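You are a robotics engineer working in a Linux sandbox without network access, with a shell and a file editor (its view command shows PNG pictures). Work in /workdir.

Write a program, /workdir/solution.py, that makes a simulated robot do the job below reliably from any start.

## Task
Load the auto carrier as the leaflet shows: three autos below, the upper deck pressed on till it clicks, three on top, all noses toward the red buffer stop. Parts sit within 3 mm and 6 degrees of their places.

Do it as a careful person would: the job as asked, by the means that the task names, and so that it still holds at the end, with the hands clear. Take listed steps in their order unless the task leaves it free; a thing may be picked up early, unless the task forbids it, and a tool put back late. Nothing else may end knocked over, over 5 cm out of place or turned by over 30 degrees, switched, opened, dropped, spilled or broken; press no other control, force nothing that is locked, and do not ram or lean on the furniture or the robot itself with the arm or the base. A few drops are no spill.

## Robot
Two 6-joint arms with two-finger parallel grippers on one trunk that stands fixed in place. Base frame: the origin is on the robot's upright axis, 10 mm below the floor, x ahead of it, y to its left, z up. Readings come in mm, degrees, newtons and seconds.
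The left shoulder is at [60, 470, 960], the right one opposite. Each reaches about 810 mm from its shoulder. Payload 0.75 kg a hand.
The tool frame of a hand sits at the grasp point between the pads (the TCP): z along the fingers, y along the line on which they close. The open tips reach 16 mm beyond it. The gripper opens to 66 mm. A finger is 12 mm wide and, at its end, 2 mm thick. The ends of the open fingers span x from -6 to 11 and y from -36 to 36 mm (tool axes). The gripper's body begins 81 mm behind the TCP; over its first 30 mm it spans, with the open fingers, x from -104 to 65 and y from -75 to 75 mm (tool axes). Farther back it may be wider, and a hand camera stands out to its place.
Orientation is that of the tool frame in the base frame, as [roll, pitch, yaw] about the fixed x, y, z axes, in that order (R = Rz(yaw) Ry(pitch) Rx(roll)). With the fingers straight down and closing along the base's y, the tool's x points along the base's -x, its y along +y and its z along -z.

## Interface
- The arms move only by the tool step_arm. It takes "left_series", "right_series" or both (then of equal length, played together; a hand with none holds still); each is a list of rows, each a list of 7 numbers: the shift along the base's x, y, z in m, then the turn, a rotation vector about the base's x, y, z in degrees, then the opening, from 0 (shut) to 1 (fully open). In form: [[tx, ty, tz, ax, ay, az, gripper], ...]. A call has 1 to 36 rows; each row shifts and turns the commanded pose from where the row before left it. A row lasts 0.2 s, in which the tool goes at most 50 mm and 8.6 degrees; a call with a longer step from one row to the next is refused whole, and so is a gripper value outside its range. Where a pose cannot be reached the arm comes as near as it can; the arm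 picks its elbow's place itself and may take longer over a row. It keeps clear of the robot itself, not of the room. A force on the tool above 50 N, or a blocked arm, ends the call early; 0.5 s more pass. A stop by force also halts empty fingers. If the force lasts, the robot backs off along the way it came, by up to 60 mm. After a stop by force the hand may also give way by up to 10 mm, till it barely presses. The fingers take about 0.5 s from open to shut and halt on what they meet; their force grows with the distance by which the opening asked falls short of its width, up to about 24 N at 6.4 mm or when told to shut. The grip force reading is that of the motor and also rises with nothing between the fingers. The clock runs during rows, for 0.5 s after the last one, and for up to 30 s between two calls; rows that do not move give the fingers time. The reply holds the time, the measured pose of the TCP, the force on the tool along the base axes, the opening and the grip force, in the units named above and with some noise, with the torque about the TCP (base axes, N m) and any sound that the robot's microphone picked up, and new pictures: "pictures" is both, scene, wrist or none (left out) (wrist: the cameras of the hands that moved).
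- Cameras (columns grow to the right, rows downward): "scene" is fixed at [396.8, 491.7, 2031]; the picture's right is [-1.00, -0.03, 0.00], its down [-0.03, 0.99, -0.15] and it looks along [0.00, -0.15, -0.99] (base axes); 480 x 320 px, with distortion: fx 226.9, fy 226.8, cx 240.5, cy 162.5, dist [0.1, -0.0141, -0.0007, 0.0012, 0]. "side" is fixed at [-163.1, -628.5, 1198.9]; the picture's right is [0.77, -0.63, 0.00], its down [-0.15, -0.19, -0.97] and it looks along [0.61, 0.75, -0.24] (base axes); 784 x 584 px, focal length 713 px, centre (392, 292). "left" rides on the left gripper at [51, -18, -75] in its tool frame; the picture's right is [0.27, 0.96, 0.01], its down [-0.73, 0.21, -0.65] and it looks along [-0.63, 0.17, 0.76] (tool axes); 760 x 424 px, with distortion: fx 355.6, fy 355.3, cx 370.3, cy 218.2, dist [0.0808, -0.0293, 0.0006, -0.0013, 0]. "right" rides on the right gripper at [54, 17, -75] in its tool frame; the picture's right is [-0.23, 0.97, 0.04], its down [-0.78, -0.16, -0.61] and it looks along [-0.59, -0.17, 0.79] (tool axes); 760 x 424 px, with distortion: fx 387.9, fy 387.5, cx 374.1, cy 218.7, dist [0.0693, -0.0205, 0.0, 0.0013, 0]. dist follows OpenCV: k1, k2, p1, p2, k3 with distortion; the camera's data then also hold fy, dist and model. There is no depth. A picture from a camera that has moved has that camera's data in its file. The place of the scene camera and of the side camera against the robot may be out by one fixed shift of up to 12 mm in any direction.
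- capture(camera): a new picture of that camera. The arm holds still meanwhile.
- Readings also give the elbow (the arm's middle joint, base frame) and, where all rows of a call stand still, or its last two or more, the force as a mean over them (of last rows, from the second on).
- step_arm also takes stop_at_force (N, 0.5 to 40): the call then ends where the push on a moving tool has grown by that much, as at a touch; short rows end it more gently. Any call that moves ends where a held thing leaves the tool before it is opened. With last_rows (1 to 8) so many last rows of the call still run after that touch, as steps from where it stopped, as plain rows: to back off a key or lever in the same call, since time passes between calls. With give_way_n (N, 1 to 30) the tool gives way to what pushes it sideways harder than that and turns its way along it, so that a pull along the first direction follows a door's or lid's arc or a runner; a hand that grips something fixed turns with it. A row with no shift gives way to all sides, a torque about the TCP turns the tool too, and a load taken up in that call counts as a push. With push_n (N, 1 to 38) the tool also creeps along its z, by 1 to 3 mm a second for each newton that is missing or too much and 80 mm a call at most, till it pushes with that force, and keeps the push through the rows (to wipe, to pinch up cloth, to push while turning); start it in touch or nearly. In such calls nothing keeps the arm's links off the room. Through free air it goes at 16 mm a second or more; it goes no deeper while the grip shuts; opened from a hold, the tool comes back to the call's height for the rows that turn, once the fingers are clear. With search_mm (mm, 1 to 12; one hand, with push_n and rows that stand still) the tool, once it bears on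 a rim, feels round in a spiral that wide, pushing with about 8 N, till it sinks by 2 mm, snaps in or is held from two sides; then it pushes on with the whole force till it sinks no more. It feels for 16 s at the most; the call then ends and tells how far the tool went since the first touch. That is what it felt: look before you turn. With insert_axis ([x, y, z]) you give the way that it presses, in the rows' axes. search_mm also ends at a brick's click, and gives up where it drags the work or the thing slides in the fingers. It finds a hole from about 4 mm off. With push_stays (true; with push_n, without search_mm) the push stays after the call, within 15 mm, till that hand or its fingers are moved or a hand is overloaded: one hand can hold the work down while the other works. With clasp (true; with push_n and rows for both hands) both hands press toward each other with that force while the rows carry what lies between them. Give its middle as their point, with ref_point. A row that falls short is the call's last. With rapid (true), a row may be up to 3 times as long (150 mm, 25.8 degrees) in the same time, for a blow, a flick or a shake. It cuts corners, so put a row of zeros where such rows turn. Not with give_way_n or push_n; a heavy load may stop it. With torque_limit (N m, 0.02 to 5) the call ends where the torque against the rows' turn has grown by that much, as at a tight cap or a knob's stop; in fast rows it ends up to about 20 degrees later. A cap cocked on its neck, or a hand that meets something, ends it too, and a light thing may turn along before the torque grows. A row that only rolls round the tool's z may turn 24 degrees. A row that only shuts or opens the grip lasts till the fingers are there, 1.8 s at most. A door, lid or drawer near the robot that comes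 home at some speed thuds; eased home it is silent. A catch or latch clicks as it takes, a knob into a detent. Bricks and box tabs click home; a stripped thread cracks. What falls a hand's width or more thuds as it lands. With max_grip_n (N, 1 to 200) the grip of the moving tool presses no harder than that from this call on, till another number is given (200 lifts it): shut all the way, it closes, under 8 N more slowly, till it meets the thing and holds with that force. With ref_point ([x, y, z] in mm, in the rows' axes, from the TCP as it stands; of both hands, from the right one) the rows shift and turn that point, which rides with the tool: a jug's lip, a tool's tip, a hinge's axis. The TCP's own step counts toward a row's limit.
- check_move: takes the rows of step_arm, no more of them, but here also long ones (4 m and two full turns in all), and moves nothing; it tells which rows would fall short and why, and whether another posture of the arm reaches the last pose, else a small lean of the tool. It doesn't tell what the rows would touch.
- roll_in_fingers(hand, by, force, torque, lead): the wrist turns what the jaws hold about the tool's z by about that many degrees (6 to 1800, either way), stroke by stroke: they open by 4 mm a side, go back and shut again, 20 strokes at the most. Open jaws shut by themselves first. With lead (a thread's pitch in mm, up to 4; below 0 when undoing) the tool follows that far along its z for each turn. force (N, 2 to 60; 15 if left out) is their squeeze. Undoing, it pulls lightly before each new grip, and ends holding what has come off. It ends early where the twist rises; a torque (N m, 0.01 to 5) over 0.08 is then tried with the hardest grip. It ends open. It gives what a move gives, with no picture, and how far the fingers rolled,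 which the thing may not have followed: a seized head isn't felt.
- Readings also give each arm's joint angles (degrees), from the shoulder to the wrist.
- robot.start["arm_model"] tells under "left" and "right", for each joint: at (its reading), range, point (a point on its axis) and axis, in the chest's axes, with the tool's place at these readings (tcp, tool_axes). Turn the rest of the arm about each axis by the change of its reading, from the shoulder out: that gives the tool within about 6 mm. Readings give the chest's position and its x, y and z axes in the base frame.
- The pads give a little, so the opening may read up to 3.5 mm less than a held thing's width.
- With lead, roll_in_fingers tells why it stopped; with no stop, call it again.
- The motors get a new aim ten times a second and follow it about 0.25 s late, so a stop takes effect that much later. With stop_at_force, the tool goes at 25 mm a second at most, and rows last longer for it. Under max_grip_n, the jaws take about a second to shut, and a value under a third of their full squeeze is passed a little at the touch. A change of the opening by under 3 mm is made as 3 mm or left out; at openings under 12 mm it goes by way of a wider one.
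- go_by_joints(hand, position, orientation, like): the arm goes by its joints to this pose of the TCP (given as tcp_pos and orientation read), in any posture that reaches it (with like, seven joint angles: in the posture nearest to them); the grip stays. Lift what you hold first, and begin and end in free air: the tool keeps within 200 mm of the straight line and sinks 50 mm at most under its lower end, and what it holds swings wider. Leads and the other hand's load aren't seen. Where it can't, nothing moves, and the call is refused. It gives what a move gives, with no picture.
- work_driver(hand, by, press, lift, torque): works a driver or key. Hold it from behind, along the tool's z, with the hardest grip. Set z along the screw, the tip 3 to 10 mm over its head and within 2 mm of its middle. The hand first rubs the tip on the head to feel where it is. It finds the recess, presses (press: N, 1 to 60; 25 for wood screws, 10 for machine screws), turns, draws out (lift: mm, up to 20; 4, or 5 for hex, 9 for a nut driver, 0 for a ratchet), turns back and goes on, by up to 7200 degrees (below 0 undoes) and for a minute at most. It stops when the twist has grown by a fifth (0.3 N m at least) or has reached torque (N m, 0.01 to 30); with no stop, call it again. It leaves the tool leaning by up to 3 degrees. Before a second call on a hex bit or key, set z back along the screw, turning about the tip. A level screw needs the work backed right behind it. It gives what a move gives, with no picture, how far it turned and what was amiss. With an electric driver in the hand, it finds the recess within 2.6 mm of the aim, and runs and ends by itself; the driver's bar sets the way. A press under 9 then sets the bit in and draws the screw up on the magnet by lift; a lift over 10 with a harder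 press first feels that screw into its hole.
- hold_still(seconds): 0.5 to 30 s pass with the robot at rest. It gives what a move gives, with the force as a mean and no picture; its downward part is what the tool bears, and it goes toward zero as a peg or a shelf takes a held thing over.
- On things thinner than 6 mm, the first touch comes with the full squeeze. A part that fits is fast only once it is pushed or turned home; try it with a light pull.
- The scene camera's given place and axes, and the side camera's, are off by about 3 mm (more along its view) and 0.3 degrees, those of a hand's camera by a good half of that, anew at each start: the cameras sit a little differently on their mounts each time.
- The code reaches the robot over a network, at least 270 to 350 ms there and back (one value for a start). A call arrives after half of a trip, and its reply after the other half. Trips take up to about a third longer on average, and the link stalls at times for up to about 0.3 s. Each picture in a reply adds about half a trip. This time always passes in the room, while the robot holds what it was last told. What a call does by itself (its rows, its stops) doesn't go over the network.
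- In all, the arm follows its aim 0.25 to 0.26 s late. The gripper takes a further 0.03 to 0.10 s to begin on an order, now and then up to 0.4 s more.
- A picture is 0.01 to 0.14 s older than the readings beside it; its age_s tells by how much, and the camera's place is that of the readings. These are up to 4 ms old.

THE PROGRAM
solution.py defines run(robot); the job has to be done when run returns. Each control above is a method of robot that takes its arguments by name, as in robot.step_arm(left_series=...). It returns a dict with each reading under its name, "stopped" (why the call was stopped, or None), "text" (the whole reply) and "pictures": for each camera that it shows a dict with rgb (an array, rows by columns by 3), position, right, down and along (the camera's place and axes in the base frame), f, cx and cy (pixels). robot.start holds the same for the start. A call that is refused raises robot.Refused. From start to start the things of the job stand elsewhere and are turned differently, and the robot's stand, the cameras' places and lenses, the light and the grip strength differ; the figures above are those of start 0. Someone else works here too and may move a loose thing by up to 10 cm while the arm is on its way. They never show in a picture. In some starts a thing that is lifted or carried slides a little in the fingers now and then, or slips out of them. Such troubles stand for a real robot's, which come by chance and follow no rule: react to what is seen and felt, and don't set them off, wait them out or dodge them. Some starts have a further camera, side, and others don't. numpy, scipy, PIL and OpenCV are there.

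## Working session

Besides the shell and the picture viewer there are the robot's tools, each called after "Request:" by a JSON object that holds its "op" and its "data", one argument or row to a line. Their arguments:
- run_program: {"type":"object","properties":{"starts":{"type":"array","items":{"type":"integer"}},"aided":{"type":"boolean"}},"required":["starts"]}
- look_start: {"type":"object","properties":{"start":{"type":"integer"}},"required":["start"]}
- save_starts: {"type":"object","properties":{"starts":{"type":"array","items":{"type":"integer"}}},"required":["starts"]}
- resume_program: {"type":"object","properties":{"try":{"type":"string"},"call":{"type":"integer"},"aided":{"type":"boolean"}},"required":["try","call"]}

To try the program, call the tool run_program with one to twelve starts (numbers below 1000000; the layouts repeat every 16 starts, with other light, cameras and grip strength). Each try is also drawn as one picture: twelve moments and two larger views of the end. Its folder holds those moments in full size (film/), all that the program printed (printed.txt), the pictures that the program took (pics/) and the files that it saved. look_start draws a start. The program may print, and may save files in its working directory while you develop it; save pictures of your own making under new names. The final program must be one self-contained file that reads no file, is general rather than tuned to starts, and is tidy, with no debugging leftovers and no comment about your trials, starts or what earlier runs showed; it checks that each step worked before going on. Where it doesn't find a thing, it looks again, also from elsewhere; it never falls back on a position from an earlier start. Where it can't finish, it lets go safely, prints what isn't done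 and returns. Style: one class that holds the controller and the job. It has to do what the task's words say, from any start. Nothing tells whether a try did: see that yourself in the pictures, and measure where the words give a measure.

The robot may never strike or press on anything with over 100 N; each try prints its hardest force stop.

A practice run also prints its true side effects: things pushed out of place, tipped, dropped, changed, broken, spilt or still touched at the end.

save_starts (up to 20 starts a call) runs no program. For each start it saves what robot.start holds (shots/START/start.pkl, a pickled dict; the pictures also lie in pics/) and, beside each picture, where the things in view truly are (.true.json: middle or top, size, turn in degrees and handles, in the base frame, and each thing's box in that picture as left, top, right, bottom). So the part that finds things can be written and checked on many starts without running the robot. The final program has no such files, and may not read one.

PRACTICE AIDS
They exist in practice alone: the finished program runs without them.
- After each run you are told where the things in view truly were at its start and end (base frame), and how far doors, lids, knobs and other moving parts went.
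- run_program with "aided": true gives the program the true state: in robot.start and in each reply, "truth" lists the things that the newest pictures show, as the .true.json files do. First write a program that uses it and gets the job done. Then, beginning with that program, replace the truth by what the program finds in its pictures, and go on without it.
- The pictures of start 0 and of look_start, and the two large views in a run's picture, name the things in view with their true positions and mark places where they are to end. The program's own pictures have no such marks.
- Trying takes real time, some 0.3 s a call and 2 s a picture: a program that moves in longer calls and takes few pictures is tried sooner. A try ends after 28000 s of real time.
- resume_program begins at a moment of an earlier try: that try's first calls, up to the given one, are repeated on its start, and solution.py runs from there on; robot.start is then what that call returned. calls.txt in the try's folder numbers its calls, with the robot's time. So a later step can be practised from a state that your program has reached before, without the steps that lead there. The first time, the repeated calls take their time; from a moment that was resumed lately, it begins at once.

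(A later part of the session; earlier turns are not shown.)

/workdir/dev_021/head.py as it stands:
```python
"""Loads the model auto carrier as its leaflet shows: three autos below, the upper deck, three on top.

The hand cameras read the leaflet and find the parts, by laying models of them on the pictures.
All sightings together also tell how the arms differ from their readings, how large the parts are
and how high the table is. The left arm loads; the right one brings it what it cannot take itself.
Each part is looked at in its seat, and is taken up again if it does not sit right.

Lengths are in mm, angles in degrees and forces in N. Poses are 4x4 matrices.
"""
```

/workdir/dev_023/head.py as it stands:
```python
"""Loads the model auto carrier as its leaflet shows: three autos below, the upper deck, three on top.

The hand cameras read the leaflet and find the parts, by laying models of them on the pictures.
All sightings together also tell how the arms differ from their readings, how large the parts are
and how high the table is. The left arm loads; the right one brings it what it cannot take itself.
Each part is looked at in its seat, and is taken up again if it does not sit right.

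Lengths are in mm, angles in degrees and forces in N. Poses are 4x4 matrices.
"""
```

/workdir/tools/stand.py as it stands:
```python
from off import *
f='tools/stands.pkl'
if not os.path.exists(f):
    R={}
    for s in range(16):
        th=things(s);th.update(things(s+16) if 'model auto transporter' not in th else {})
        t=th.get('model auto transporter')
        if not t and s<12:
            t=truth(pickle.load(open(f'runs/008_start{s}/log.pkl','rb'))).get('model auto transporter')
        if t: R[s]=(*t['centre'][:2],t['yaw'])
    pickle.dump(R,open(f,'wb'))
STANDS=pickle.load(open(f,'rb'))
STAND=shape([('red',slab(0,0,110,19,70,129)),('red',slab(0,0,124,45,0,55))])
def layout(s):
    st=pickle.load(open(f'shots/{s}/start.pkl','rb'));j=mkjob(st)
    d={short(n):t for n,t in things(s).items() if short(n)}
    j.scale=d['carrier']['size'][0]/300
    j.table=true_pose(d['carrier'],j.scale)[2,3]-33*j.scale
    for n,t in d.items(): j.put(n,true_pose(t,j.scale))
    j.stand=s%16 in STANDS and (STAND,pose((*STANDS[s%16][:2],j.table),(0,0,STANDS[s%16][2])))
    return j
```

```bash
cd /workdir; grep -c OK /tmp/a3; grep -c FAIL /tmp/a3; cat tools/p5.py; ls dev; cat tools/build.py
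```

```text
76
1
# dry runs of the whole job (ideal arms and sight) on synthetic layouts
import sys; sys.path.insert(0,'/workdir/tools')
from stand import *
import time,traceback
J.traceback=traceback;J.print=lambda *a:None
def dry(seed):
    rng=np.random.default_rng(seed);s=rng.integers(16);j=layout(s);b=things(s)['board of autos']
    B0=pose((*b['centre'][:2],0),(0,0,b['yaw']));P0={n:t.pose for n,t in j.things.items()}
    while True:
        cx,cy=rng.uniform(385,560),rng.uniform(120,380);w=rng.uniform(-17,17);d=rng.uniform(280,440)
        bx=cx+d*np.sin(np.radians(w))+rng.uniform(-50,30)
        if not 380<bx<570: continue
        B=pose((bx,cy-d*np.cos(np.radians(w)),0),(0,0,-90+w+rng.uniform(-8,8)))
        if not -200<B[1,3]<-15: continue
        for n,T in P0.items(): j.put(n,B@inv(B0)@T)
        j.put('carrier',pose((cx,cy,P0['carrier'][2,3]),(0,0,rng.uniform(-180,180))))
        if j.room(j.bulk('carrier'),j.things['carrier'].pose,'carrier')>25: break
    C=j.things['carrier'].pose;D=j.things['deck'].pose
    j.ground=ConvexHull(j.spots(*j.things)[:,:2]).equations
    j.fixtures["clutter"] = CLUTTER, facing(j.things["deck"].pose, turn(z=90))
    v=develop(j.robot.start['pictures']['left']);v.clear[:]=0;v.pose=true_camera(j.left,j.left.joints)[0];v.fits=[]
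    out=[]
    def drive(arm,*goals,pace=0,free=True,swing=60):
        for g in goals:
            q=posture(arm,g)
            if q is None or np.abs(q-arm.joints).max()>swing: raise RuntimeError(f'{arm.hand} does not reach '+'<'.join(f.name for f in traceback.extract_stack()[-2:-5:-1]))
            arm.joints=q
        if arm.held: j.put(arm.held,j.tool(arm)@arm.hold)
        else: arm.width=arm.opening
        return {'stopped':None}
    def send(arm,steps,**k):
        if 'push_n' in k: j.clicked=True;j.put('deck',j.things['deck'].pose@shift(z=-1.3))
    def sight(view,name,radius=0):
        t=j.things[name];t.sightings.append(Record(eye=t.pose[:3,3]+(0,0,100)));return t.pose
    pick,place,set_down=j.pick,j.place,j.set_down
    def pk(arm,name,job):
        out.append('%s:%s%s'%(arm.hand[0],name[:3],'(%d)'%job.cost if job.cost>9 else ''));j.w=job.width-1;pick(arm,name,job)
    def so(arm,o): arm.opening=o;arm.width=o or j.w
    def pl(arm,h):
        n=arm.held;place(arm,h);j.put(n,j.things[j.base(n)].pose@j.seat(n)@shift(z=1.3*(n=='deck')))
    def sd(arm,spot):
        n=arm.held;set_down(arm,spot);j.put(n,pose((*spot[:2,3],j.table+3),(0,0,heading(spot))))
    def nt(*a):
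        if a[0]=='SETBACK': out.append('!'+str(a[1])[-70:])
    J.note=nt
    j.drive,j.send,j.sight,j.pick,j.set_opening,j.place,j.set_down=drive,send,sight,pk,so,pl,sd
    j.snap=lambda a:v;j.check_hold=lambda v:None;j.survey_table=lambda:None
    j.read_leaflet=lambda:['red','orange','yellow','blue','white','teal']
    for a in j.arms: a.joints=posture(a,PARKED[a.hand])
    j.robot.Refused=ZeroDivisionError;j.last_seen=dict(P0)
    j.work()
    o=[x for i,x in enumerate(out) if x not in out[:i] or x[0]!='!']
    print(seed,'OK' if len(j.loaded)==7 else 'FAIL','C %d %d %d D %d %d %d'%(*C[:2,3],heading(C),*D[:2,3],heading(D)),' '.join(o[:22]),flush=True)
    return j
if __name__=='__main__':
    for s in eval(sys.argv[1]): dry(s)
arms.py
geom.py
head.py
job.py
leaflet.py
models.py
vision.py
# build.py final | dev [extra.py] [out]
import sys,re
def build(mode,extra=None):
    rd=lambda f:open('/workdir/'+f).read()
    head=rd('dev/head.py') if __import__('os').path.exists('/workdir/dev/head.py') else ''
    parts=[head+rd('dev/geom.py').split('# ---- BEGIN\n')[0].rstrip()]
    for f in ['geom','vision','models','leaflet','arms','job']:
        try: parts.append(rd(f'dev/{f}.py').split('# ---- BEGIN\n')[1].rstrip())
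        except FileNotFoundError: pass
    s='\n\n\n'.join(parts)+'\n'
    if mode=='final': return ''.join(l for l in s.splitlines(True) if not l.rstrip().endswith('#DEV'))
    s+=rd('tools/tap.py')
    s+=rd(extra) if extra else '\nmain = run\n'
    return s+'\ndef run(robot): tapped(robot, main)\n'
if __name__=='__main__':
    open('/workdir/solution.py','w').write(build(sys.argv[1],*sys.argv[2:3]))
```

```bash
cd /workdir; sed -n 600,1180p solution.py
```

```text
JOINTS = [0, 1, 3, 4, 5, 6]
OPEN = 66.0
TIP = np.array([3.0, 0.0, 16.1])
WRIST = 200.0
REACH = 588.0
FINGER = [[(8.0, 0.0, 16.1), (-2.0, 0.0, 16.1), (8.0, 1.8, 16.1), (-2.0, 1.8, 16.1)],
          [(14.9, 2.4, -8.9), (-10.6, 2.4, -8.9), (13.0, 12.9, -8.9), (-8.8, 12.9, -8.9)],
          [(24, 5, -42), (-22, 5, -42), (19, 36, -46), (-19, 36, -46)],
          [(15, 1, -100), (-15, 1, -100), (19, 44, -100), (-19, 44, -100)]]
GRIPPER = [across((25, 60, -81), (-25, 60, -81), (40, 70, -130), (-40, 70, -130), (45, 45, -240), (-45, 45, -240)),
           across((66, 42, -61), (70, 42, -90), (25, 42, -70), (45, 42, -130)),
           across((-106, 24, -102), (-60, 24, -93), (-106, 24, -140), (-30, 24, -140))]


def fingers(opening):
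    """Both fingers in the tool's frame, piece by piece from the tips on."""
    return Record(solids=[np.array([(x, side * (opening / 2 + y), z) for x, y, z in near + far])
                          for near, far in zip(FINGER, FINGER[1:]) for side in (1, -1)])


@cache
def bulk(name, size):
    """The room that a part of this scale takes up, or a hand with this opening."""
    if name == "hand":
        blocks = GRIPPER + fingers(size).solids
    elif name == "carrier":
        blocks = size * np.array([slab(0, 0, 150, 35, -33, -19), slab(0, 0, 135, 18.3, -19, 3.8)])
    else:
        x, y, z = size * np.abs(BODIES[name].spots).max(0)
        blocks = [slab(0, 0, x, y, 0, z)]
    return shape([("tyre", block) for block in blocks])


def distance(one, A, other, B):
    """About how far apart two bodies are at these poses; below zero where they overlap."""
    def outside(points, body):
        return np.maximum.reduceat(points @ body.planes[:, :3].T + body.planes[:, 3], body.first, axis=1).min()

    T = inv(B) @ A
    return min(outside(apply(T, one.spots[::3]), other), outside(apply(inv(T), other.spots[::3]), one))


def tips(T):
    return apply(T, TIP)


def hand_pose(place, yaw=0.0, lean=0.0):
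    """The tool's pose with its fingertips here. Leaning turns the camera toward straight down."""
    return pose(place, (0, 0, yaw)) @ turn(y=180 + lean) @ shift(*-TIP)


def read_pose(reply, hand):
    T = shift(*reply[hand + "_tcp_pos"])
    T[:3, :3] = Rotation.from_euler("xyz", reply[hand + "_orientation"], degrees=True).as_matrix()
    return T


def frame(place, directions):
    """The pose with this place and, nearly, these three axes."""
    return pose(place, Rotation.from_matrix(np.transpose(directions)).as_rotvec(degrees=True))


def camera_pose(picture):
    return frame(picture["position"], [picture["right"], picture["down"], picture["along"]])


def new_arm(hand, start):
    """An arm's geometry and state.

    offsets and mount_errors tell how the true joints and the true camera differ from their
    readings. play holds what lies between a command and the readings that it leads to: a fixed
    shift, a fixed turn, each joint's sag and each joint's dead band.
    """
    model = start["arm_model"][hand]
    chest = frame(start["chest position"], start["chest axes"])
    points = apply(chest, model["point"])[JOINTS]
    directions = np.array(model["axis"])[JOINTS] @ chest[:3, :3].T
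    directions /= norm(directions)[:, None]
    screws = np.zeros((6, 4, 4))
    screws[:, :3, :3] = np.cross(np.eye(3), directions[:, None])
    screws[:, :3, 3] = np.cross(points, directions)
    home = np.array(model["at"])[JOINTS]
    tool = read_pose(start, hand)
    mount = inv(tool) @ camera_pose(start["pictures"][hand])
    return Record(hand=hand, points=points, directions=directions, screws=screws, home=home,
                  limits=np.array(model["range"])[JOINTS], tool=chest @ frame(model["tcp"], model["tool_axes"]),
                  mount=mount, true_mount=mount, mount_errors=[], offsets=np.zeros(6), joints=home, command=tool,
                  play=np.array([0, 0, 8, 0, 0, 0, 0, 1.1, 0.2, 0, 0.2, 0, 0.3, 0.7, 0.4, 0.15, 0.06, 0.38]),
                  play_doubt=np.diag(np.square([2, 2, 5, 1, 1, 1, 0.1, 0.15, 0.7, 0.2, 0.3, 0.2,
                                                0.06, 0.14, 0.08, 0.03, 0.01, 0.08])),
                  opening=OPEN, width=start[hand + "_gripper_width"], held=None, hold=None, job=None,
                  parked=False, lens=develop(start["pictures"][hand]))


def forward(arm, joints):
    """The tool's pose at these joint angles, and its shift and turn for a degree of each joint."""
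    angles = np.radians(joints - arm.home)[:, None, None]
    chain = np.eye(4) + np.sin(angles) * arm.screws + (1 - np.cos(angles)) * arm.screws @ arm.screws
    for i in range(1, 6):
        chain[i] = chain[i - 1] @ chain[i]
    T = chain[5] @ arm.tool
    directions = np.einsum("nij,nj->ni", chain[:, :3, :3], arm.directions)
    points = np.einsum("nij,nj->ni", chain[:, :3, :3], arm.points) + chain[:, :3, 3]
    return T, np.hstack([np.radians(np.cross(directions, T[:3, 3] - points)), directions]).T


def backward(arm, T, joints):
    """The joint angles, near the given ones, that bring the tool nearest to a pose."""
    for _ in range(25):
        now, J = forward(arm, joints)
        step = np.linalg.solve(J.T @ J + 1e-3 * np.eye(6), J.T @ gap(now, T))
        size = np.abs(step).max()
        joints = joints + step * 20 / max(size, 20)
        if size < 0.02:
            break
    return joints


def stretch(arm, T):
    """How far the wrist is from the shoulder."""
    return norm(apply(T, (0, 0, -WRIST)) - arm.points[1])


def raised(arm, T, height):
    """The pose T with the fingertips at least this high, drawn toward the shoulder as far as it must be."""
    T = shift(z=max(height - tips(T)[2], 0)) @ T
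    x, y, z = apply(T, (0, 0, -WRIST)) - arm.points[1]
    excess = max(1 - np.sqrt(max(REACH ** 2 - z ** 2, 0)) / np.hypot(x, y), 0)
    return shift(-excess * x, -excess * y) @ T


def posture(arm, T, roomy=False):
    """The joint angles for a pose, with the elbow up and the wrist bent down; None if there are none.

    A roomy posture leaves the joints room for corrections. Any other may fall a little short at their limits.
    """
    if not 240 + 20 * roomy < stretch(arm, T) < REACH + 10 - 9 * roomy:
        return None
    x, y, _ = apply(T, (0, 0, -WRIST)) - arm.points[1]
    swing = np.degrees(np.arctan2(y, x)) * arm.directions[0, 2]
    joints = backward(arm, T, np.array([swing, 25, 75, 0, 80, (swing + heading(T)) % 360 - 180]))
    joints = (joints + 180) % 360 - 180
    low, high = arm.limits.T + arm.offsets
    inside = np.all(np.minimum(joints - low, high - joints) > ((5, 5, 5, 5, 5, 11) if roomy else -3))
    bent = joints[4] > 8 + 11 * roomy and abs(joints[3]) < 90 - 9 * roomy
    if inside and bent and norm(gap(forward(arm, joints)[0], T)) < 0.1:
        return np.clip(joints, low + 1, high - 1)
    return None


def akin(arm, A, B):
    """Whether the arm gets from near one pose to another without swinging a joint round."""
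    first, last = posture(arm, raised(arm, A, 0)), posture(arm, B)
    return first is not None and last is not None and np.abs(last - first).max() < 55


def between(arm, first, last, pace):
    """Joint angles along the tool's straight way from one posture to another, without the first."""
    a, b = forward(arm, first)[0][:3, 3], forward(arm, last)[0][:3, 3]
    count = 1 + int(max(norm(b - a) / pace, np.abs(last - first).max() / 7))
    way = []
    for part in np.arange(1, count) / count:
        joints = first + part * (last - first)
        T = forward(arm, joints)[0]
        T[:3, 3] = a + part * (b - a)
        way.append(backward(arm, T, joints) if stretch(arm, T) < REACH + 10 else joints)
    return way + [last]


def loading(arm, joints):
    """How much of its usual sag and dead band each joint has: the shoulder's grow as the arm reaches out."""
    wrist = apply(forward(arm, joints)[0], (0, 0, -WRIST)) - arm.points[1]
    return np.array([1, 0.2 + norm(wrist[:2]) / 500, 1, 1, 1, 1])


def command_for(arm, joints, sense):
    """The command after which the joints rest at these readings, if each comes from this side."""
    T = forward(arm, joints + loading(arm, joints) * (sense * arm.play[12:] - arm.play[6:12]))[0]
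    return shift(*-arm.play[:3]) @ T @ turn(*-arm.play[3:6])


def learn_play(arm, went, travel):
    """A Kalman step on an arm's play, from where the last command has left the joints."""
    T, J = forward(arm, arm.joints)
    back, load = inv(J), loading(arm, arm.joints)
    band = load * arm.play[12:]
    lag = back @ gap(command_for(arm, arm.joints, 0), arm.command)
    strain, moving = np.clip(lag / band, -1, 1), np.minimum(3 * np.abs(went), 1)
    sense = moving * np.sign(went) + 0.9 * (1 - moving) * strain
    stuck = 1 - np.maximum(moving, 0.8 * strain ** 2)
    surprise = sense * band - lag
    H = np.hstack([back[:, :3], back[:, 3:] @ T[:3, :3], np.diag(load), -np.diag(sense * load)])
    noise = np.diag(np.square([0.11, 0.3, 0.14, 0.14, 0.27, 0.1]) + 1.3 * stuck * band ** 2)
    noise += back * np.repeat([2.5, 0.2], 3) @ back.T
    drift = np.square([0.02, 0.075, 0.04, 0.075, 0.055, 0.05]) * min(travel / 30 + 0.02, 2)
    P = arm.play_doubt + np.diag(np.r_[np.repeat([0.45, 0.001], 3), drift, np.zeros(6)])
    if surprise @ np.linalg.solve(H @ P @ H.T + noise, surprise) > 20:
        P[:6, :6] += np.diag(np.square([10, 10, 10, 2, 2, 2]))
    gain = P @ H.T @ inv(H @ P @ H.T + noise)
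    arm.play = arm.play + gain @ surprise
    arm.play[12:] = np.maximum(arm.play[12:], 0.03)
    arm.play_doubt = P - gain @ H @ P


def doubt_play(arm):
    """Trust what has been learnt of an arm's play less, since something has pushed on the hand."""
    arm.play_doubt[:6, :6] += np.diag(np.square([8, 8, 10, 1, 1, 1]))


def learn_mount(arm, view):
    """Find how the camera truly sits on its hand, from where a picture shows the open fingertips."""
    ends = shape([("tyre", corners) for corners in fingers(arm.width).solids[:2]])
    found = fit(view, ends, inv(arm.mount), (2, 2, 2.5, 0.15, 0.15, 0.15), view.clear, (26, 14, 6, 3, 3))
    arm.mount_errors.append(twist(inv(found.pose @ arm.mount)))
    error = np.median(arm.mount_errors, 0)
    arm.true_mount = arm.mount @ pose(error[:3], error[3:])


def true_camera(arm, joints):
    """The hand camera's true pose at these joint readings, with the tool's pose and Jacobian."""
    tool, J = forward(arm, joints + arm.offsets)
    return tool @ arm.true_mount, tool, J


# --------------------------------------------------------------- the job

TROUBLES = (RuntimeError, ValueError, KeyError, cv2.error)
GRIP_FORCE = 18
GRIP_TOLERANCE = (2, 1.2, 1.3, 1.5, 2, 1.5)
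# How high above its seat a part is aimed for its release, and how high the deck stands till it is pressed home.
HOVER, UNPRESSED = 3.5, 1.3
# By kind of part and the side that it lies on: where the fingertips go (y, z), the width between
# them, and the roll at which the part is put down. A fallen part tips on from that roll by itself.
GRASPS = {("auto", 0): (0, 2.5, 21.8, 0), ("auto", 90): (0, 9.6, 13.0, 37), ("auto", 180): (0, 6.8, 21.8, 124),
          ("deck", 0): (0, 15, 34.2, 0), ("deck", 90): (9, 21.5, 9.4, 28)}
# How far a touched part, and an auto that rides on it, may have moved: along and about the base's axes.
NUDGED, SHAKEN = (3, 3, 0.7, 0.4, 0.4, 1.5), (4, 4, 2, 6, 6, 6)
PARKED = {"left": hand_pose((290, 300, 1100), -20), "right": hand_pose((290, -320, 1040), 20)}
LEAFLET_VIEWS = [hand_pose((x, y, 1100), yaw, lean) for x, y, yaw, lean in (
    (290, 400, 50, -15), (270, 470, 35, -20), (280, 400, 75, -15), (240, 460, 60, -20),
    (280, 530, 10, -18), (330, 430, 25, -15), (300, 340, 55, -20))]
# The space behind the deck where other things may stand. The hands keep out of it.
CLUTTER = shape([("white", [(x, y - back, z) for x, y in ends
                            for back, z in ((0, 0), (0, 60), (28, 128), (240, 128), (240, 0))])
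                 for ends in (((-200, -60), (200, -60)), ((-230, 10), (-100, -75)))])


class AutoLoader:
    """Drives both arms, keeps track of the parts and loads the carrier."""

    def __init__(self, robot):
        self.robot = robot
        self.left, self.right = self.arms = [new_arm(hand, robot.start) for hand in ("left", "right")]
        self.left.other, self.right.other = self.right, self.left
        self.scale = 1.0
        self.table = 800.0
        self.things = {}
        self.stays = []
        self.last_seen = {}
        self.order = []
        self.loaded = set()
        self.placed = []
        self.clicked = False
        self.upset = False
        self.setbacks = 0
        self.fixtures = {}
        self.page = None
        self.ground = None
        self.take_readings(robot.start)

    # ------------------------------------------------------------ moving

    def take_readings(self, reply):
        for arm in self.arms:
            arm.joints = backward(arm, read_pose(reply, arm.hand), np.array(reply[arm.hand + "_joint angles"])[JOINTS])
            arm.width = reply[arm.hand + "_gripper_width"]
        self.clicked |= any(sound in str(reply.get("heard")) for sound in ("snap", "click"))

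    def tool(self, arm):
        return forward(arm, arm.joints + arm.offsets)[0]

    def send(self, arm, steps, **options):
        """Run these shifts and turns of the command, up to a stop."""
        rows = []
        for step in steps:
            parts = 1 + int(max(norm(step[:3]) / 48, norm(step[3:]) / 8.5))
            rows += [[*(step[:3] / parts / 1000).tolist(), *(step[3:] / parts).tolist(),
                      float(arm.opening / OPEN)]] * parts
        for first in range(0, len(rows), 36):
            reply = self.robot.step_arm(**{arm.hand + "_series": rows[first:first + 36]}, **options)
            self.take_readings(reply)
            if reply["stopped"]:
                arm.command = command_for(arm, arm.joints, 0)
                doubt_play(arm)
                break
        if arm.held:
            self.put(arm.held, self.tool(arm) @ arm.hold)
            if arm.width < 4:
                name, arm.held = arm.held, None
                self.forget(name)
                self.last_seen[name][2, 3] = self.rest_height(name) + 35
                self.nudge("carrier")
                raise RuntimeError(f"the {title(name)} has slipped out of the fingers")
        return reply

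    def drive(self, arm, *goals, pace=12, free=True, swing=60):
        """Take the tool through these true poses, leading each joint by its sag and dead band.

        No joint may turn by more than swing from one pose to the next.
        """
        way = [arm.joints + arm.offsets]
        for goal in goals:
            joints = posture(arm, goal)
            if joints is None or np.abs(joints - way[-1]).max() > swing:
                raise RuntimeError(f"the {arm.hand} arm does not reach {goal[:3, 3].round()}")
            way += between(arm, way[-1], joints, pace)
        steps = []
        for a, b in zip(way, way[1:]):
            command = command_for(arm, b - arm.offsets, np.clip((b - a) / 0.1, -1, 1))
            steps.append(gap(arm.command, command))
            arm.command = command
        reply = self.send(arm, steps + [np.zeros(6)])
        if free and not reply["stopped"]:
            went = way[-1] - way[-2] if len(steps) > 3 else arm.joints + arm.offsets - way[0]
            learn_play(arm, went, np.abs(way[-1] - way[0])[1:5].max())
        return reply

    def settle(self, arm, goal, tolerance):
        """Bring the tool to within a tolerance (along and about its axes) of a goal close by; False if held back."""
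        shortfall = np.zeros(3)
        for attempt in range(8):
            self.drive(arm, goal)
            miss = twist(inv(goal) @ self.tool(arm))
            if np.all(np.abs(miss) < np.multiply(tolerance, 1 + attempt / 6)):
                break
            shortfall += miss[:3]
            if norm(shortfall) > 12:
                self.relax(arm)
                doubt_play(arm)
                return False
        return True

    def relax(self, arm):
        """Stop pressing on whatever the tool touches."""
        command = command_for(arm, arm.joints, 0)
        step, arm.command = gap(arm.command, command), command
        self.send(arm, [step / 2] * 2)

    def set_opening(self, arm, opening):
        arm.opening = opening
        self.send(arm, [np.zeros(6)] * (3 if opening else 6), max_grip_n=GRIP_FORCE)

    def bulk(self, name):
        return bulk(name, round(self.scale, 2))

    def room(self, body, T, spared, margin=0):
        """How far a body at pose T is from the fixtures and, less a margin, from all parts but one."""
        gaps = [distance(body, T, *fixture) for fixture in self.fixtures.values()]
        gaps += [distance(body, T, self.bulk(name), thing.pose) - margin
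                 for name, thing in self.things.items() if name != spared]
        return min(gaps, default=np.inf)

    def apart(self, arm, hand, T):
        """How far an arm's hand at pose T is from the other hand."""
        return distance(hand, T, bulk("hand", OPEN), self.tool(arm.other))

    def passable(self, arm, route):
        """Whether the hand and its load keep clear of everything on the way through these poses."""
        postures = [posture(arm, T) for T in route]
        if any(joints is None for joints in postures):
            return False
        hand = bulk("hand", round(max(arm.width, arm.opening)))
        bodies = [(hand, np.eye(4))] + ([(self.bulk(arm.held), arm.hold)] if arm.held else [])
        for first, last in zip(postures, postures[1:]):
            for joints in between(arm, first, last, 25):
                T = forward(arm, joints)[0]
                if self.apart(arm, hand, T) < 12 or any(
                        self.room(body, T @ U, arm.held, 15) < 0 or self.trespasses(body, T @ U) for body, U in bodies):
                    return False
        return True

    def outside(self, points):
        """How far these points lie outside the ground on which the job's parts were found."""
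        return (points[..., :2] @ self.ground[:, :2].T + self.ground[:, 2]).max(-1)

    def trespasses(self, body, T):
        """Whether a body at pose T is low over the rest of the table, where other things stand."""
        points = apply(T, body.spots[::3])
        return self.ground is not None and np.any((self.outside(points) > 30) & (points[:, 2] < self.table + 75))

    def travel(self, arm, goal):
        """Go up, across and down to a goal, by the lowest free way."""
        arm.parked = False
        here = self.tool(arm)
        for height in (50, 70, 90, 115, 150, 200, 250, 300):
            first, last = (raised(arm, T, self.table + height) for T in (here, goal))
            hub = (330, arm.points[1, 1] / 4, max(first[2, 3], last[2, 3]))
            for stops in ([], [(first[:3, 3], last)], [(last[:3, 3], first)], [(hub, first), (hub, last)]):
                route = [first, *(raised(arm, shift(*place) @ scaled(T, 0), 0) for place, T in stops), last]
                if self.passable(arm, route) and akin(arm, last, goal):
                    if self.drive(arm, *route, goal, pace=35, swing=360)["stopped"]:
                        raise RuntimeError(f"the {arm.hand} arm was stopped on its way")
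                    return
        raise RuntimeError(f"the {arm.hand} hand has no free way")

    def park(self, arm):
        if not arm.parked and not arm.held:
            self.travel(arm, PARKED[arm.hand])
            arm.parked = True

    # ------------------------------------------------------------ seeing

    def snap(self, arm):
        """A new picture from a hand camera, with the fingers masked out."""
        picture = self.robot.capture(camera=arm.hand)["pictures"][arm.hand]
        arm.joints = backward(arm, camera_pose(picture) @ inv(arm.mount), arm.joints)
        view = develop(picture)
        if arm.width > OPEN - 2 and len(arm.mount_errors) < 7:
            learn_mount(arm, view)
        view.arm, view.joints = arm, arm.joints
        view.pose, tool, _ = true_camera(arm, arm.joints)
        view.clear &= 1 - outline(view, fingers(arm.width), inv(view.pose) @ tool, 4)
        view.clear[:8] = 0
        return view

    def in_view(self, view, T):
        """A pose in the base frame as one in the camera's frame and in the parts' nominal size."""
        return scaled(inv(view.pose) @ T, 1 / self.scale)

    def in_base(self, view, T):
        return view.pose @ scaled(T, self.scale)

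    def rest_height(self, name):
        return self.table + (35.0 if name == "carrier" else 5.5) * self.scale

    def base(self, name):
        """The part with which one goes along once it is loaded."""
        return "carrier" if name in ["deck", *self.order[:3]] else "deck"

    def seat(self, name):
        """Where a part belongs, in the frame of its base."""
        if name not in AUTOS:
            return np.eye(4)
        level, bay = divmod(self.order.index(name), 3)
        return scaled(shift(BAYS[bay], 0, level * DECK_FLOOR), self.scale)

    def riders(self, name, T):
        """The poses of the parts that are loaded on one at pose T."""
        return {rider: T @ self.seat(rider) for rider in self.loaded if self.base(rider) == name}

    def unhidden(self, view, name, T):
        """The pixels in which neither the fingers nor the other parts hide a part at pose T."""
        clear = view.clear.copy()
        own = outline(view, BODIES[name], self.in_view(view, T))
        poses = {other: thing.pose for other, thing in self.things.items() if other != name}
        for other, U in (poses | self.riders(name, T)).items():
            U = self.in_view(view, U)
            if U[2, 3] < 20:
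                continue
            cover = outline(view, BODIES[other], U, 3)
            rows, columns = (a[::1 + len(a) // 100] for a in np.nonzero(own & cover))
            if len(rows):
                mine = cast(BODIES[name], *rays_through(view, self.in_view(view, T), columns, rows))[0]
                theirs = cast(BODIES[other], *rays_through(view, U, columns, rows))[0]
                both = np.isfinite(mine + theirs)
                if 2 * (theirs < mine)[both].sum() > both.sum():
                    clear &= 1 - cover
        return clear

    def match(self, view, name, guess, doubt, clear, slack):
        """Fit a part to the picture from a guess that may be some slack (mm) off, and rate the fit."""
        guess = self.in_view(view, guess)
        reach = int(np.clip(slack * view.K[0, 0] / norm(guess[:3, 3]), 5, 26))
        found = fit(view, BODIES[name], guess, doubt, clear, (reach, reach // 2 + 2, 4, 3))
        found.paint = agreement(view, BODIES[name], found.pose, clear)
        found.shown = showing(view, BODIES[name], found.pose)
        found.score = found.share * found.paint * min(found.count / 50, 1)
        found.merit = found.score * found.count ** 0.5
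        return found

    def search(self, view, name, radius, side):
        """Fits of a part, lying on this side, at its likeliest poses around the place where it was last seen."""
        if held := view.arm.held:
            cover = outline(view, BODIES[held], self.in_view(view, self.things[held].pose), 8)
            view = amended(view, clear=view.clear & (1 - cover))
        last = self.things[name].pose if name in self.things else self.last_seen[name]
        heights = [last[2, 3]] + [self.rest_height(name)] * bool(abs(last[2, 3] - self.rest_height(name)) > 10)
        guesses = [guess for z in heights for guess in likely_poses(
            view, BODIES[name], np.append(last[:2, 3], z), radius, self.scale, 3 if side else 4, side)]

        def fitted(guess):
            if name in AUTOS:
                return self.match(view, name, guess, (6, 6, 12, 6, 6, 8), view.clear, 6)
            return self.match(view, name, guess, (12, 12, 15, 5, 5, 5), self.unhidden(view, name, guess), 10)

        if name in AUTOS:
            fits = [fitted(guess @ turn(z=flip)) for guess in guesses for flip in (0, 180)]
        else:
            fits = [fitted(shift(*nearer * (view.pose - guess)[:3, 3]) @ facing(guess, last))
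                    for guess in guesses for nearer in (-0.06, 0, 0.06)]
            fits.sort(key=lambda found: -found.merit)
            fits += [fitted(self.in_base(view, found.pose @ shift(bay))) for found in fits[:1] for bay in BAYS]
        lowest = self.rest_height(name) - (80 if self.ground is None else 22)
        return [found for found in fits if found.shown > 0.55 and self.in_base(view, found.pose)[2, 3] > lowest]

    def sight(self, view, name, radius=0):
        """A part's pose by this picture, or None. With a radius, it is also sought that far from where it was.

        A fit at the expected pose is believed more readily than one elsewhere, and rules out
        those that differ from it mainly in depth.
        """
        thing, fits, confirmed = self.things.get(name), [], False
        if thing and showing(view, BODIES[name], self.in_view(view, thing.pose)) > (0.4 if name in AUTOS else 0.15):
            if self.ground is None:
                doubt, slack = (12, 12, 12, 4, 4, 4), 10
            else:
                doubt, slack = ((3, 3, 2, 4, 4, 4) if name in AUTOS else (2, 2, 1, 0.7, 0.7, 1.5)), 4
            mix_ups = [turn(z=180)] if name in AUTOS else [shift(bay * self.scale) for bay in BAYS if bay]
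            guesses = [thing.pose] + [thing.pose @ mix_up for mix_up in mix_ups if radius]
            fits = [self.match(view, name, T, doubt, self.unhidden(view, name, T), slack) for T in guesses]
            if self.ground is not None and norm(gap(thing.pose, self.in_base(view, fits[0].pose))) < 9:
                fits[0].score += 0.07
                confirmed = fits[0].score > 0.3
            fits[0].merit *= 1.15
        elif thing and self.ground is not None:
            return None
        if radius and not (fits and fits[0].score > 0.48):
            for side in (0, 90, 180) if self.upset and name != "carrier" else (0,):
                fits += self.search(view, name, radius, side)
        if confirmed:
            fits = [found for found in fits if not in_line(fits[0].pose, found.pose)]
        found = max(fits, key=lambda found: found.merit, default=None)
        if found is None or found.score < 0.25:
            return None
        self.enter(view, name, found)
        return self.in_base(view, found.pose)

    def forget(self, name):
        self.last_seen[name] = self.things.pop(name).pose.copy()

    def put(self, name, T, doubt=(100,) * 6):
        """Note that a part has come to a new pose, give or take a doubt along and about the base's axes."""
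        grounded = self.ground is None or name == "carrier"
        level = grounded or abs(T[2, 3] - self.rest_height(name)) < 9 and tilt(T) < 4
        self.things[name] = Record(name=name, pose=T, anchor=T, doubt=np.array(doubt), sightings=[],
                                   grounded=grounded, level=level)
        for rider, U in self.riders(name, T).items():
            self.put(rider, U, SHAKEN if rider in AUTOS else NUDGED)

    def nudge(self, name):
        """Note that a part and its load may have been shifted a little."""
        if name in self.things:
            self.put(name, self.things[name].pose, NUDGED)

    def enter(self, view, name, found):
        """Add a fit to the sightings of a part. If it does not agree with them, the part has moved."""
        wobble = inv(axes(found.pose)) @ lever(found.pose[:3, 3]) * np.repeat([0.3, 0.2], 3)
        spread = (12 if name == "carrier" else 3) * inv(found.info + 1e-3 * np.eye(6)) + wobble @ wobble.T
        sighting = Record(arm=view.arm, joints=view.joints, eye=view.pose[:3, 3], pose=found.pose,
                          weight=np.linalg.cholesky(inv(spread)).T, misfit=0.0)
        T = self.in_base(view, found.pose)
        leap = 60 if self.ground is None else 20 if name == "carrier" else 8
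        if name not in self.things or np.abs(gap(self.things[name].pose, T)).max() > leap:
            self.put(name, T)
        thing = self.things[name]
        if not thing.sightings:
            self.stays.append(thing)
        thing.sightings.append(sighting)
        self.adjust()
        view.pose = true_camera(view.arm, view.joints)[0]
        if sighting.misfit > 40 and len(thing.sightings) > 1 and found.shown > 0.5 * (name not in AUTOS):
            thing.sightings.pop()
            self.put(name, T)
            self.enter(view, name, found)

    def adjust(self):
        """Refine the arms' errors, the parts' size, the table's height and all poses from all sightings."""
        size = 14 + 6 * len(self.stays)
        for sweep in range(8):
            H, g = np.zeros((size, size)), np.zeros(size)
```

```bash
cd /workdir; sed -n 1180,1530p solution.py
```

```text
            def add(index, J, residual, trust=1.0):
                H[np.ix_(index, index)] += trust * J.T @ J
                g[index] -= trust * J.T @ residual

            add([12, 13], np.diag([1 / 0.06, 1 / 20]), [(self.scale - 1) / 0.06, (self.table - 800) / 20])
            for k, arm in enumerate(self.arms):
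                at_work = forward(arm, np.array([35, 35, 70, 0, 75, 0]))[1][:3] / 8
                J = np.vstack([np.eye(6) / 3, at_work])
                add(6 * k + np.arange(6), J, J @ arm.offsets)
            for k, stay in enumerate(self.stays):
                own = 14 + 6 * k + np.arange(6)
                add(own, np.diag(1 / stay.doubt), gap(stay.anchor, stay.pose) / stay.doubt)
                if stay.level:
                    slant = np.degrees([-stay.pose[1, 2], stay.pose[0, 2]]) / 0.7
                    add(own[3:5], np.eye(2) / 0.7, slant, 1 / (1 + slant @ slant / 4))
                if stay.grounded:
                    above = (stay.pose[2, 3] - self.rest_height(stay.name)) / 2
                    add([own[2], 13], np.array([[0.5, -0.5]]), [above], 1 / (1 + above ** 2 / 4))
                for seen in stay.sightings:
                    camera, tool, J = true_camera(seen.arm, seen.joints)
                    T = camera @ scaled(seen.pose, self.scale)
                    ray = T[:3, 3] - camera[:3, 3]
                    weight = seen.weight @ axes(T).T
                    J = np.c_[lever(T[:3, 3] - tool[:3, 3]) @ J, np.r_[ray / self.scale, 0, 0, 0], -np.eye(6)]
                    residual = weight @ gap(stay.pose, T)
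                    seen.misfit = residual @ residual if sweep else seen.misfit
                    add(np.r_[6 * (seen.arm is self.right) + np.arange(6), 12, own], weight @ J, residual,
                        1 / (1 + seen.misfit / 12))
            step = np.linalg.solve(H, g)
            self.left.offsets += step[:6]
            self.right.offsets += step[6:12]
            self.scale += step[12]
            self.table += step[13]
            for stay, change in zip(self.stays, step[14:].reshape(-1, 6)):
                stay.pose = moved(stay.pose, change)
            if sweep and np.abs(step).max() < 0.1:
                break

    def spots(self, *names):
        """Points all over these parts."""
        return np.vstack([apply(self.things[name].pose, self.bulk(name).spots) for name in names])

    def vantage(self, arm, points, choices):
        """A picture of these points from the best of some (cost, pose) choices, where the hand hides few of them."""
        self.park(arm.other)
        lens, eye, hand = arm.lens, inv(arm.true_mount), bulk("hand", OPEN)
        clear = lens.clear & (1 - outline(lens, fingers(arm.width if arm.held else OPEN), eye))
        if arm.held:
            clear &= 1 - outline(lens, self.bulk(arm.held), eye @ arm.hold)
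        clear = cv2.erode(clear, np.ones((21, 21)), borderValue=0)
        rated = []
        for cost, T in choices:
            within = raised(arm, T, 0)
            hidden = 1 - sample(clear, project(lens, apply(eye @ inv(within), points))[None]).mean()
            rated.append((cost + 15 * hidden + norm(gap(T, within)) / 60, within))
        for _, goal in sorted(rated, key=lambda choice: choice[0]):
            if posture(arm, goal, roomy=True) is not None and self.room(hand, goal, arm.held) > 22:
                self.open_wide(arm)
                self.travel(arm, goal)
                return self.snap(arm)
        raise RuntimeError(f"the {arm.hand} camera cannot be brought over {points.mean(0).round()}")

    def look(self, arm, points, away, taken):
        """A picture of these points from this far away, from a side unlike those of the pictures taken."""
        here, eye, choices = self.tool(arm), arm.mount[:3, 3], []
        aims = [(19, -2.5 * eye[1], 0), (12, -4.5 * eye[1], 0)] if arm.held else [(9, 0, 0), (20, 0, 0)]
        for yaw, lean, roll, ray in product(range(0, 360, 15), (5, 25), (0, -15, 15), TIP + aims - eye):
            T = turn(z=yaw) @ turn(x=roll) @ hand_pose((0, 0, 0), 0, lean)
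            T = shift(*points.mean(0) - apply(T, eye + away * ray / norm(ray))) @ T
            alike = sum(np.exp(-(norm(gap(view.pose, T @ arm.mount)[3:]) / 60) ** 2) for view in taken)
            choices.append((norm(gap(here, T)[3:]) / 150 + 3 * alike + abs(roll) / 30, T))
        taken.append(self.vantage(arm, points, choices))
        return taken[-1]

    def open_wide(self, arm):
        """Lift the fingers clear of the parts, and have them open on their next move."""
        T = self.tool(arm)
        if arm.held:
            return
        if arm.opening < OPEN and self.room(bulk("hand", OPEN), T, None) < 10:
            self.drive(arm, raised(arm, T, tips(T)[2] + 30), pace=35)
        arm.opening = OPEN

    def locate(self, name):
        """A part's pose. If it is not known, look for it where it was, and then all over the table."""
        views, last = [], self.last_seen[name]
        for x, y in [last[:2, 3]] * 3 + [(440, -250), (440, 0), (440, 250)]:
            if name not in self.things:
                self.last_seen[name] = shift(x, y, last[2, 3]) @ scaled(last, 0)
                arm = self.left if y > 40 or self.left.held else self.right
                area = [apply(self.last_seen[name], self.bulk(name).spots[::8]), around((x, y, last[2, 3]), 70)]
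                self.sight(self.look(arm, np.vstack(area), 270 if name in AUTOS else 340, views), name, 220)
        if name not in self.things:
            self.last_seen[name] = last
            raise RuntimeError(f"the {title(name)} is not to be seen")
        return self.things[name].pose

    # --------------------------------------------------------- surveying

    def read_leaflet(self):
        """The autos in the leaflet's order: below and then on top, each from the rear to the buffer stop."""
        arm, costs = self.left, np.zeros((6, 6))
        orders = np.array(list(permutations(range(6))))
        self.drive(arm, raised(arm, self.tool(arm), 1100), pace=35)
        for goal in LEAFLET_VIEWS:
            self.drive(arm, goal, pace=35, swing=360)
            view = self.snap(arm)
            H = find_page(view)
            if H is None:
                continue
            self.page = Record(joints=view.joints, pose=page_pose(view, H)[0])
            for bay, cost in drawn_autos(view, H):
                costs[bay] += cost
            totals = costs[range(6), orders].sum(1)
            best, second = np.argsort(totals)[:2]
            if totals[second] - totals[best] > 18:
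                self.fence_leaflet()
                return [list(AUTOS)[k] for k in orders[best]]
        raise RuntimeError("the leaflet cannot be read")

    def fence_leaflet(self):
        """Keep the hands out of a margin around the leaflet, which stands on the table like a tent."""
        camera = true_camera(self.left, self.page.joints)[0]
        foot = apply(camera @ self.page.pose, (PAGE[0] / 2, PAGE[1], 0))
        size = np.clip((self.table - camera[2, 3]) / (foot[2] - camera[2, 3]), 0.95, 1.05)
        page = camera @ scaled(self.page.pose, size)
        ridge = apply(page, (size * PAGE[0] / 2, 0, 0))
        depth, height = size * PAGE[1] * np.sin(np.radians([PAGE_LEAN, 90 - PAGE_LEAN]))
        profile = [(-18, 15), (18, 15), (55, -height), (-depth - 25, -height)]
        tent = [(side * (size * PAGE[0] / 2 + 15), y, z) for side in (1, -1) for y, z in profile]
        self.fixtures["leaflet"] = shape([("white", tent)]), pose(ridge, (0, 0, heading(page)))

    def survey(self, arm, names, centre):
        """Find these parts, and look at them from enough sides to learn the arm's errors."""
        views = []
        for count in range(10):
            known = [name for name in names if name in self.things]
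            middle = self.spots(*known).mean(0) if known else np.append(centre, self.rest_height(names[0]))
            if known == names:
                view = self.look(arm, self.spots(*names), 290, views)
            else:
                view = self.look(arm, around(middle, 100), 350, views)
            for name in names:
                self.last_seen[name] = shift(*middle[:2], self.rest_height(name))
                self.sight(view, name, 260)
            self.fence_leaflet()
            self.upset |= count > 4
            if count >= 3 and all(name in self.things and len(self.things[name].sightings) > (len(names) == 1) + 1
                                  for name in names):
                return views
        missing = [title(name) for name in names if name not in self.things]
        if missing:
            raise RuntimeError("not to be seen: " + ", ".join(missing))
        return views

    def buffer_redness(self, views, T):
        """How red the pictures are where the buffer stop would be with the carrier at pose T."""
        beam = np.array([(131.3, y, 1.4) for y in range(-12, 13, 2)])
        values = []
        for view in views:
            pixels = project(view, apply(self.in_view(view, T), beam))[None]
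            values += list(tone(sample(view.smooth, pixels))[sample(view.clear, pixels) > 0, 0])
        return np.mean(values + [0.65] * 3)

    def survey_table(self):
        """Find all parts, then fit them afresh in all pictures with what has been learnt of the arms."""
        views = self.survey(self.left, ["carrier"], (460, 250)) + self.survey(self.right, ["deck", *AUTOS], (450, -110))
        for view in views:
            view.pose = true_camera(view.arm, view.joints)[0]
        carrier = self.things["carrier"]
        carrier.pose = max((carrier.pose, carrier.pose @ turn(z=180)), key=lambda T: self.buffer_redness(views, T))
        self.put("carrier", carrier.pose)
        for view, name in product(views, self.things):
            wanted = name == "carrier" or view.arm is self.left
            if wanted and showing(view, BODIES[name], self.in_view(view, self.things[name].pose)) > 0.6:
                self.sight(view, name)
        self.stays = [stay for stay in self.stays if stay is not carrier]
        self.adjust()
        self.fence_leaflet()
        self.ground = ConvexHull(self.spots(*self.things)[:, :2]).equations
        self.fixtures["clutter"] = CLUTTER, facing(self.things["deck"].pose, turn(z=90))

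    # ---------------------------------------------------------- planning

    def side(self, name):
        """The side on which a part lies, or lay when it was taken up."""
        return next((arm.job.side for arm in self.arms if arm.held == name), side_of(self.things[name].pose))

    def grips(self, name, side=0, offsets=None, leans=range(-25, 36, 5)):
        """Ways to hold a part, as jobs that lead nowhere yet. A grip is the tool's pose in the part's frame.

        After repeated setbacks the costs are shuffled, so that other ways get their turn.
        """
        kind, pitch, lifts = ("auto", 8, (0, 3)) if name in AUTOS else (name, 18, (0,))
        if (kind, abs(side)) not in GRASPS:
            return []
        y, z, width, edge = GRASPS[kind, abs(side)]
        middle = scaled(pose((0, y * np.sign(side), z), (-side, 0, 0)), self.scale)
        if side:
            offsets, leans, lifts = [0], range(-20, 21, 5), (0,)
        jobs, chance = [], np.random.default_rng(self.setbacks)
        for flip, lean, offset, margin, lift in product(
                (180, 0), leans, offsets or pitch * np.arange(-2, 3), (13, 7), lifts):
            cost = ((lean - 10) / 20) ** 2 + (offset / pitch) ** 2 * (not offsets)
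            cost += 3 * (chance.random() * self.setbacks > 1)
            jobs.append(Record(cost=cost + 0.3 * (flip == 0) + 2 * (margin < 10) + 2 * lift, side=side, lift=lift,
                               grip=middle @ hand_pose((offset, 0, 0), flip, lean), edge=edge * np.sign(side),
                               width=width * self.scale, opening=round(width * self.scale) + margin, poses=[]))
        return jobs

    def rolled(self, name, job, T, roll):
        """The part's pose and the grip on it, if the hand is rolled about the part's length at pose T.

        Where the part is taken, the hand alone is rolled, and its fingers keep clear of the ground.
        Later the part rolls with it.
        """
        if job.poses:
            return shift(z=abs(np.radians(roll)) * job.width / 2) @ T @ turn(x=roll), job.grip
        up = turn(x=job.side)[2, :3]
        pivot = shift(*tips(job.grip) + (4 if name in AUTOS else 7) * up)
        grip = pivot @ turn(x=roll) @ inv(pivot) @ job.grip
        for up in (up, T[2, :3]):
            ground = self.scale * (BODIES[name].spots @ up).min()
            lowest = (apply(grip, bulk("hand", job.opening).spots) @ up).min()
            grip = shift(*up * max(ground + 2 + job.lift - lowest, 0)) @ grip
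        return T, grip

    def stance(self, arm, name, job, T, limit):
        """A job continued to the part's pose T with the best roll about its length, or None."""
        rolls = np.array([0] if job.side and job.poses else [0, 2, -2, 4, -4, 8, -8, 12, -12, 16, -16, 20, -20])
        wrist = apply(job.grip, (0, 0, -WRIST))
        wrists = apply(T, Rotation.from_euler("x", rolls[:, None], degrees=True).apply(wrist))
        reach = norm(wrists + (0, 0, 30) - arm.points[1])
        costs = job.cost + (rolls / (3 if job.poses or job.side else 5)) ** 2 + (np.maximum(reach - 520, 0) / 45) ** 2
        hand, best = bulk("hand", job.opening), None
        for cost, roll in sorted(zip(costs[reach < REACH - 4], rolls[reach < REACH - 4])):
            if cost >= limit:
                break
            U, grip = self.rolled(name, job, T, roll)
            if posture(arm, U @ grip, roomy=True) is None or arm.other.held and self.apart(arm, hand, U @ grip) < 20:
                continue
            cost += max(3 - self.room(hand, U @ grip, name), 0) ** 2
            if cost < limit:
                limit, best = cost, amended(job, cost=cost, grip=grip, poses=job.poses + [U])
        return best

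    def plan(self, arm, name, jobs, poses, limit=60, span=0):
        """These jobs, each continued to one of these poses: the best one, and then those within a span of it."""
        plans = []
        for job, T in product(sorted(jobs, key=lambda job: job.cost), poses):
            if job.cost < limit and (job := self.stance(arm, name, job, T, limit)):
                plans.append(job)
                limit = min(limit, job.cost + span)
        return sorted((job for job in plans if job.cost <= limit), key=lambda job: job.cost)

    def takes(self, arm, name, grips=None):
        """The ways in which an arm can take a part where it is, or the one in which it holds it."""
        source = self.things[name].pose
        if arm.held:
            return [amended(arm.job, cost=0, grip=inv(arm.hold), poses=[source])]
        return self.plan(arm, name, grips or self.grips(name, self.side(name)), [source], span=8)

    def free_spots(self, arm, name):
        """Poses for a part on the ground between the arms, each with its cost: the even and central ones first."""
        middle = np.array([400, -10, self.table + 3])
        view = self.look(arm, around(middle, 90), 330, [])
        for other in self.things.keys() & AUTOS.keys() - self.loaded - {arm.held}:
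            self.sight(view, other, 130 * (other == name))
        grid, pixels = plan_view(view, middle, 200, 2)
        tones = cv2.GaussianBlur(tone(sample(view.smooth, pixels)) * STRESS, (0, 0), 1.5)
        rough = norm(cv2.morphologyEx(tones, cv2.MORPH_GRADIENT, np.ones((3, 3))))
        rough[sample(view.clear, pixels) == 0] = 0.3
        rough += np.maximum(self.outside(grid) - 20, 0) / (1 if name in AUTOS else 70)
        spots, half = [], 20 if name in AUTOS else 58
        for yaw in range(0, 180, 30):
            footprint = np.zeros((2 * half + 1,) * 2, np.uint8)
            cv2.fillConvexPoly(footprint, np.int32(cv2.boxPoints(((half, half), (2 * half - 6, 22), yaw)).round()), 1)
            costs = 25 * cv2.dilate(rough, footprint)[::6, ::6] + (norm(grid[::6, ::6] - middle) / 150) ** 2
            spots += [(cost, *place[:2], yaw) for cost, place in zip(costs.flat, grid[::6, ::6].reshape(-1, 3))]
        spots, chosen = np.array(sorted(spots)), []
        while len(spots) and spots[0, 0] < 30 and len(chosen) < 160:
            cost, x, y, yaw = spots[0]
            spot = pose((x, y, middle[2]), (0, 0, yaw))
            free = self.outside(spot[:3, 3]) < 0 and self.room(self.bulk(name), spot, name) > 16
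            chosen += [(cost, spot), (cost, spot @ turn(z=180))] * bool(free)
            spots = spots[norm(spots[:, 1:] - spots[0, 1:]) > 28 * free]
        return chosen

    def plan_relay(self, arm, name, target):
        """How an arm can put a part on a spot where it rights itself, or from which the left arm can load it."""
        spots = self.free_spots(arm, name)
        takes, gives = self.takes(arm, name), self.plan(self.left, name, self.grips(name), [target], span=5)
        best, limit = [], 80
        for count, (cost, spot) in enumerate(spots):
            if not (takes and gives) or cost > limit or best and count > 30:
                break
            if takes[0].side:
                spot = spot @ scaled(lying(BODIES[name], takes[0].edge), self.scale)
            elif onward := self.plan(self.left, name, gives, [spot], gives[0].cost + 4):
                cost += 2 * onward[0].cost
            else:
                continue
            for job in self.plan(arm, name, takes, [spot], limit - cost):
                best, limit = [job], job.cost + cost
        return best

    def plan_handover(self):
        """How the right arm can take the deck by one end and hold it out to the left one."""
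        source = self.things["deck"].pose
        end = -np.sign(source[1, 0])
        grips = [job for job in self.grips("deck", 0, [70 * end], range(-35, 36, 5)) if -end * job.grip[0, 2] > 0.3]
        takes = self.takes(self.right, "deck", grips)
        for height in (45, 60, 80):
            spots = [pose((x, y, self.table + height), (0, 0, -90 * end)) for x in (400, 440) for y in (0, 30)]
            spots = [spot for spot in spots if self.room(self.bulk("deck"), spot, "deck") > 18]
            if jobs := self.plan(self.right, "deck", takes, spots):
                return jobs
        return []

    # ---------------------------------------------------------- handling

    def pick(self, arm, name, job):
        """Take hold of a part as planned, looking at it again on the way down.

        If the fingers meet the ground early, the part lies that much higher than it looked.
        """

        def above(T, height):
            return shift(z=height) @ T @ job.grip

        def look_again(T, radius, slack):
            if self.sight(self.snap(arm), name, radius) is None:
                self.forget(name)
            elif np.abs(gap(T, self.things[name].pose)).max() < slack:
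                return self.things[name].pose
            raise RuntimeError(f"the {title(name)} is not where it was")

        self.park(arm.other)
        self.open_wide(arm)
        self.travel(arm, above(job.poses[0], 45))
        T = look_again(job.poses[0], 150, 20)
        arm.opening = job.opening
        self.drive(arm, above(T, 22))
        T = look_again(T, 70, 8)
        self.drive(arm, above(T, 6))
        if not self.settle(arm, above(T, 0), GRIP_TOLERANCE):
            T = shift(z=np.clip(gap(above(T, -2), self.tool(arm))[2], 0, 7)) @ T
            if not self.settle(arm, above(T, 0), GRIP_TOLERANCE):
                raise RuntimeError(f"something keeps the fingers from the {title(name)}")
        arm.hold = inv(self.tool(arm)) @ T
```

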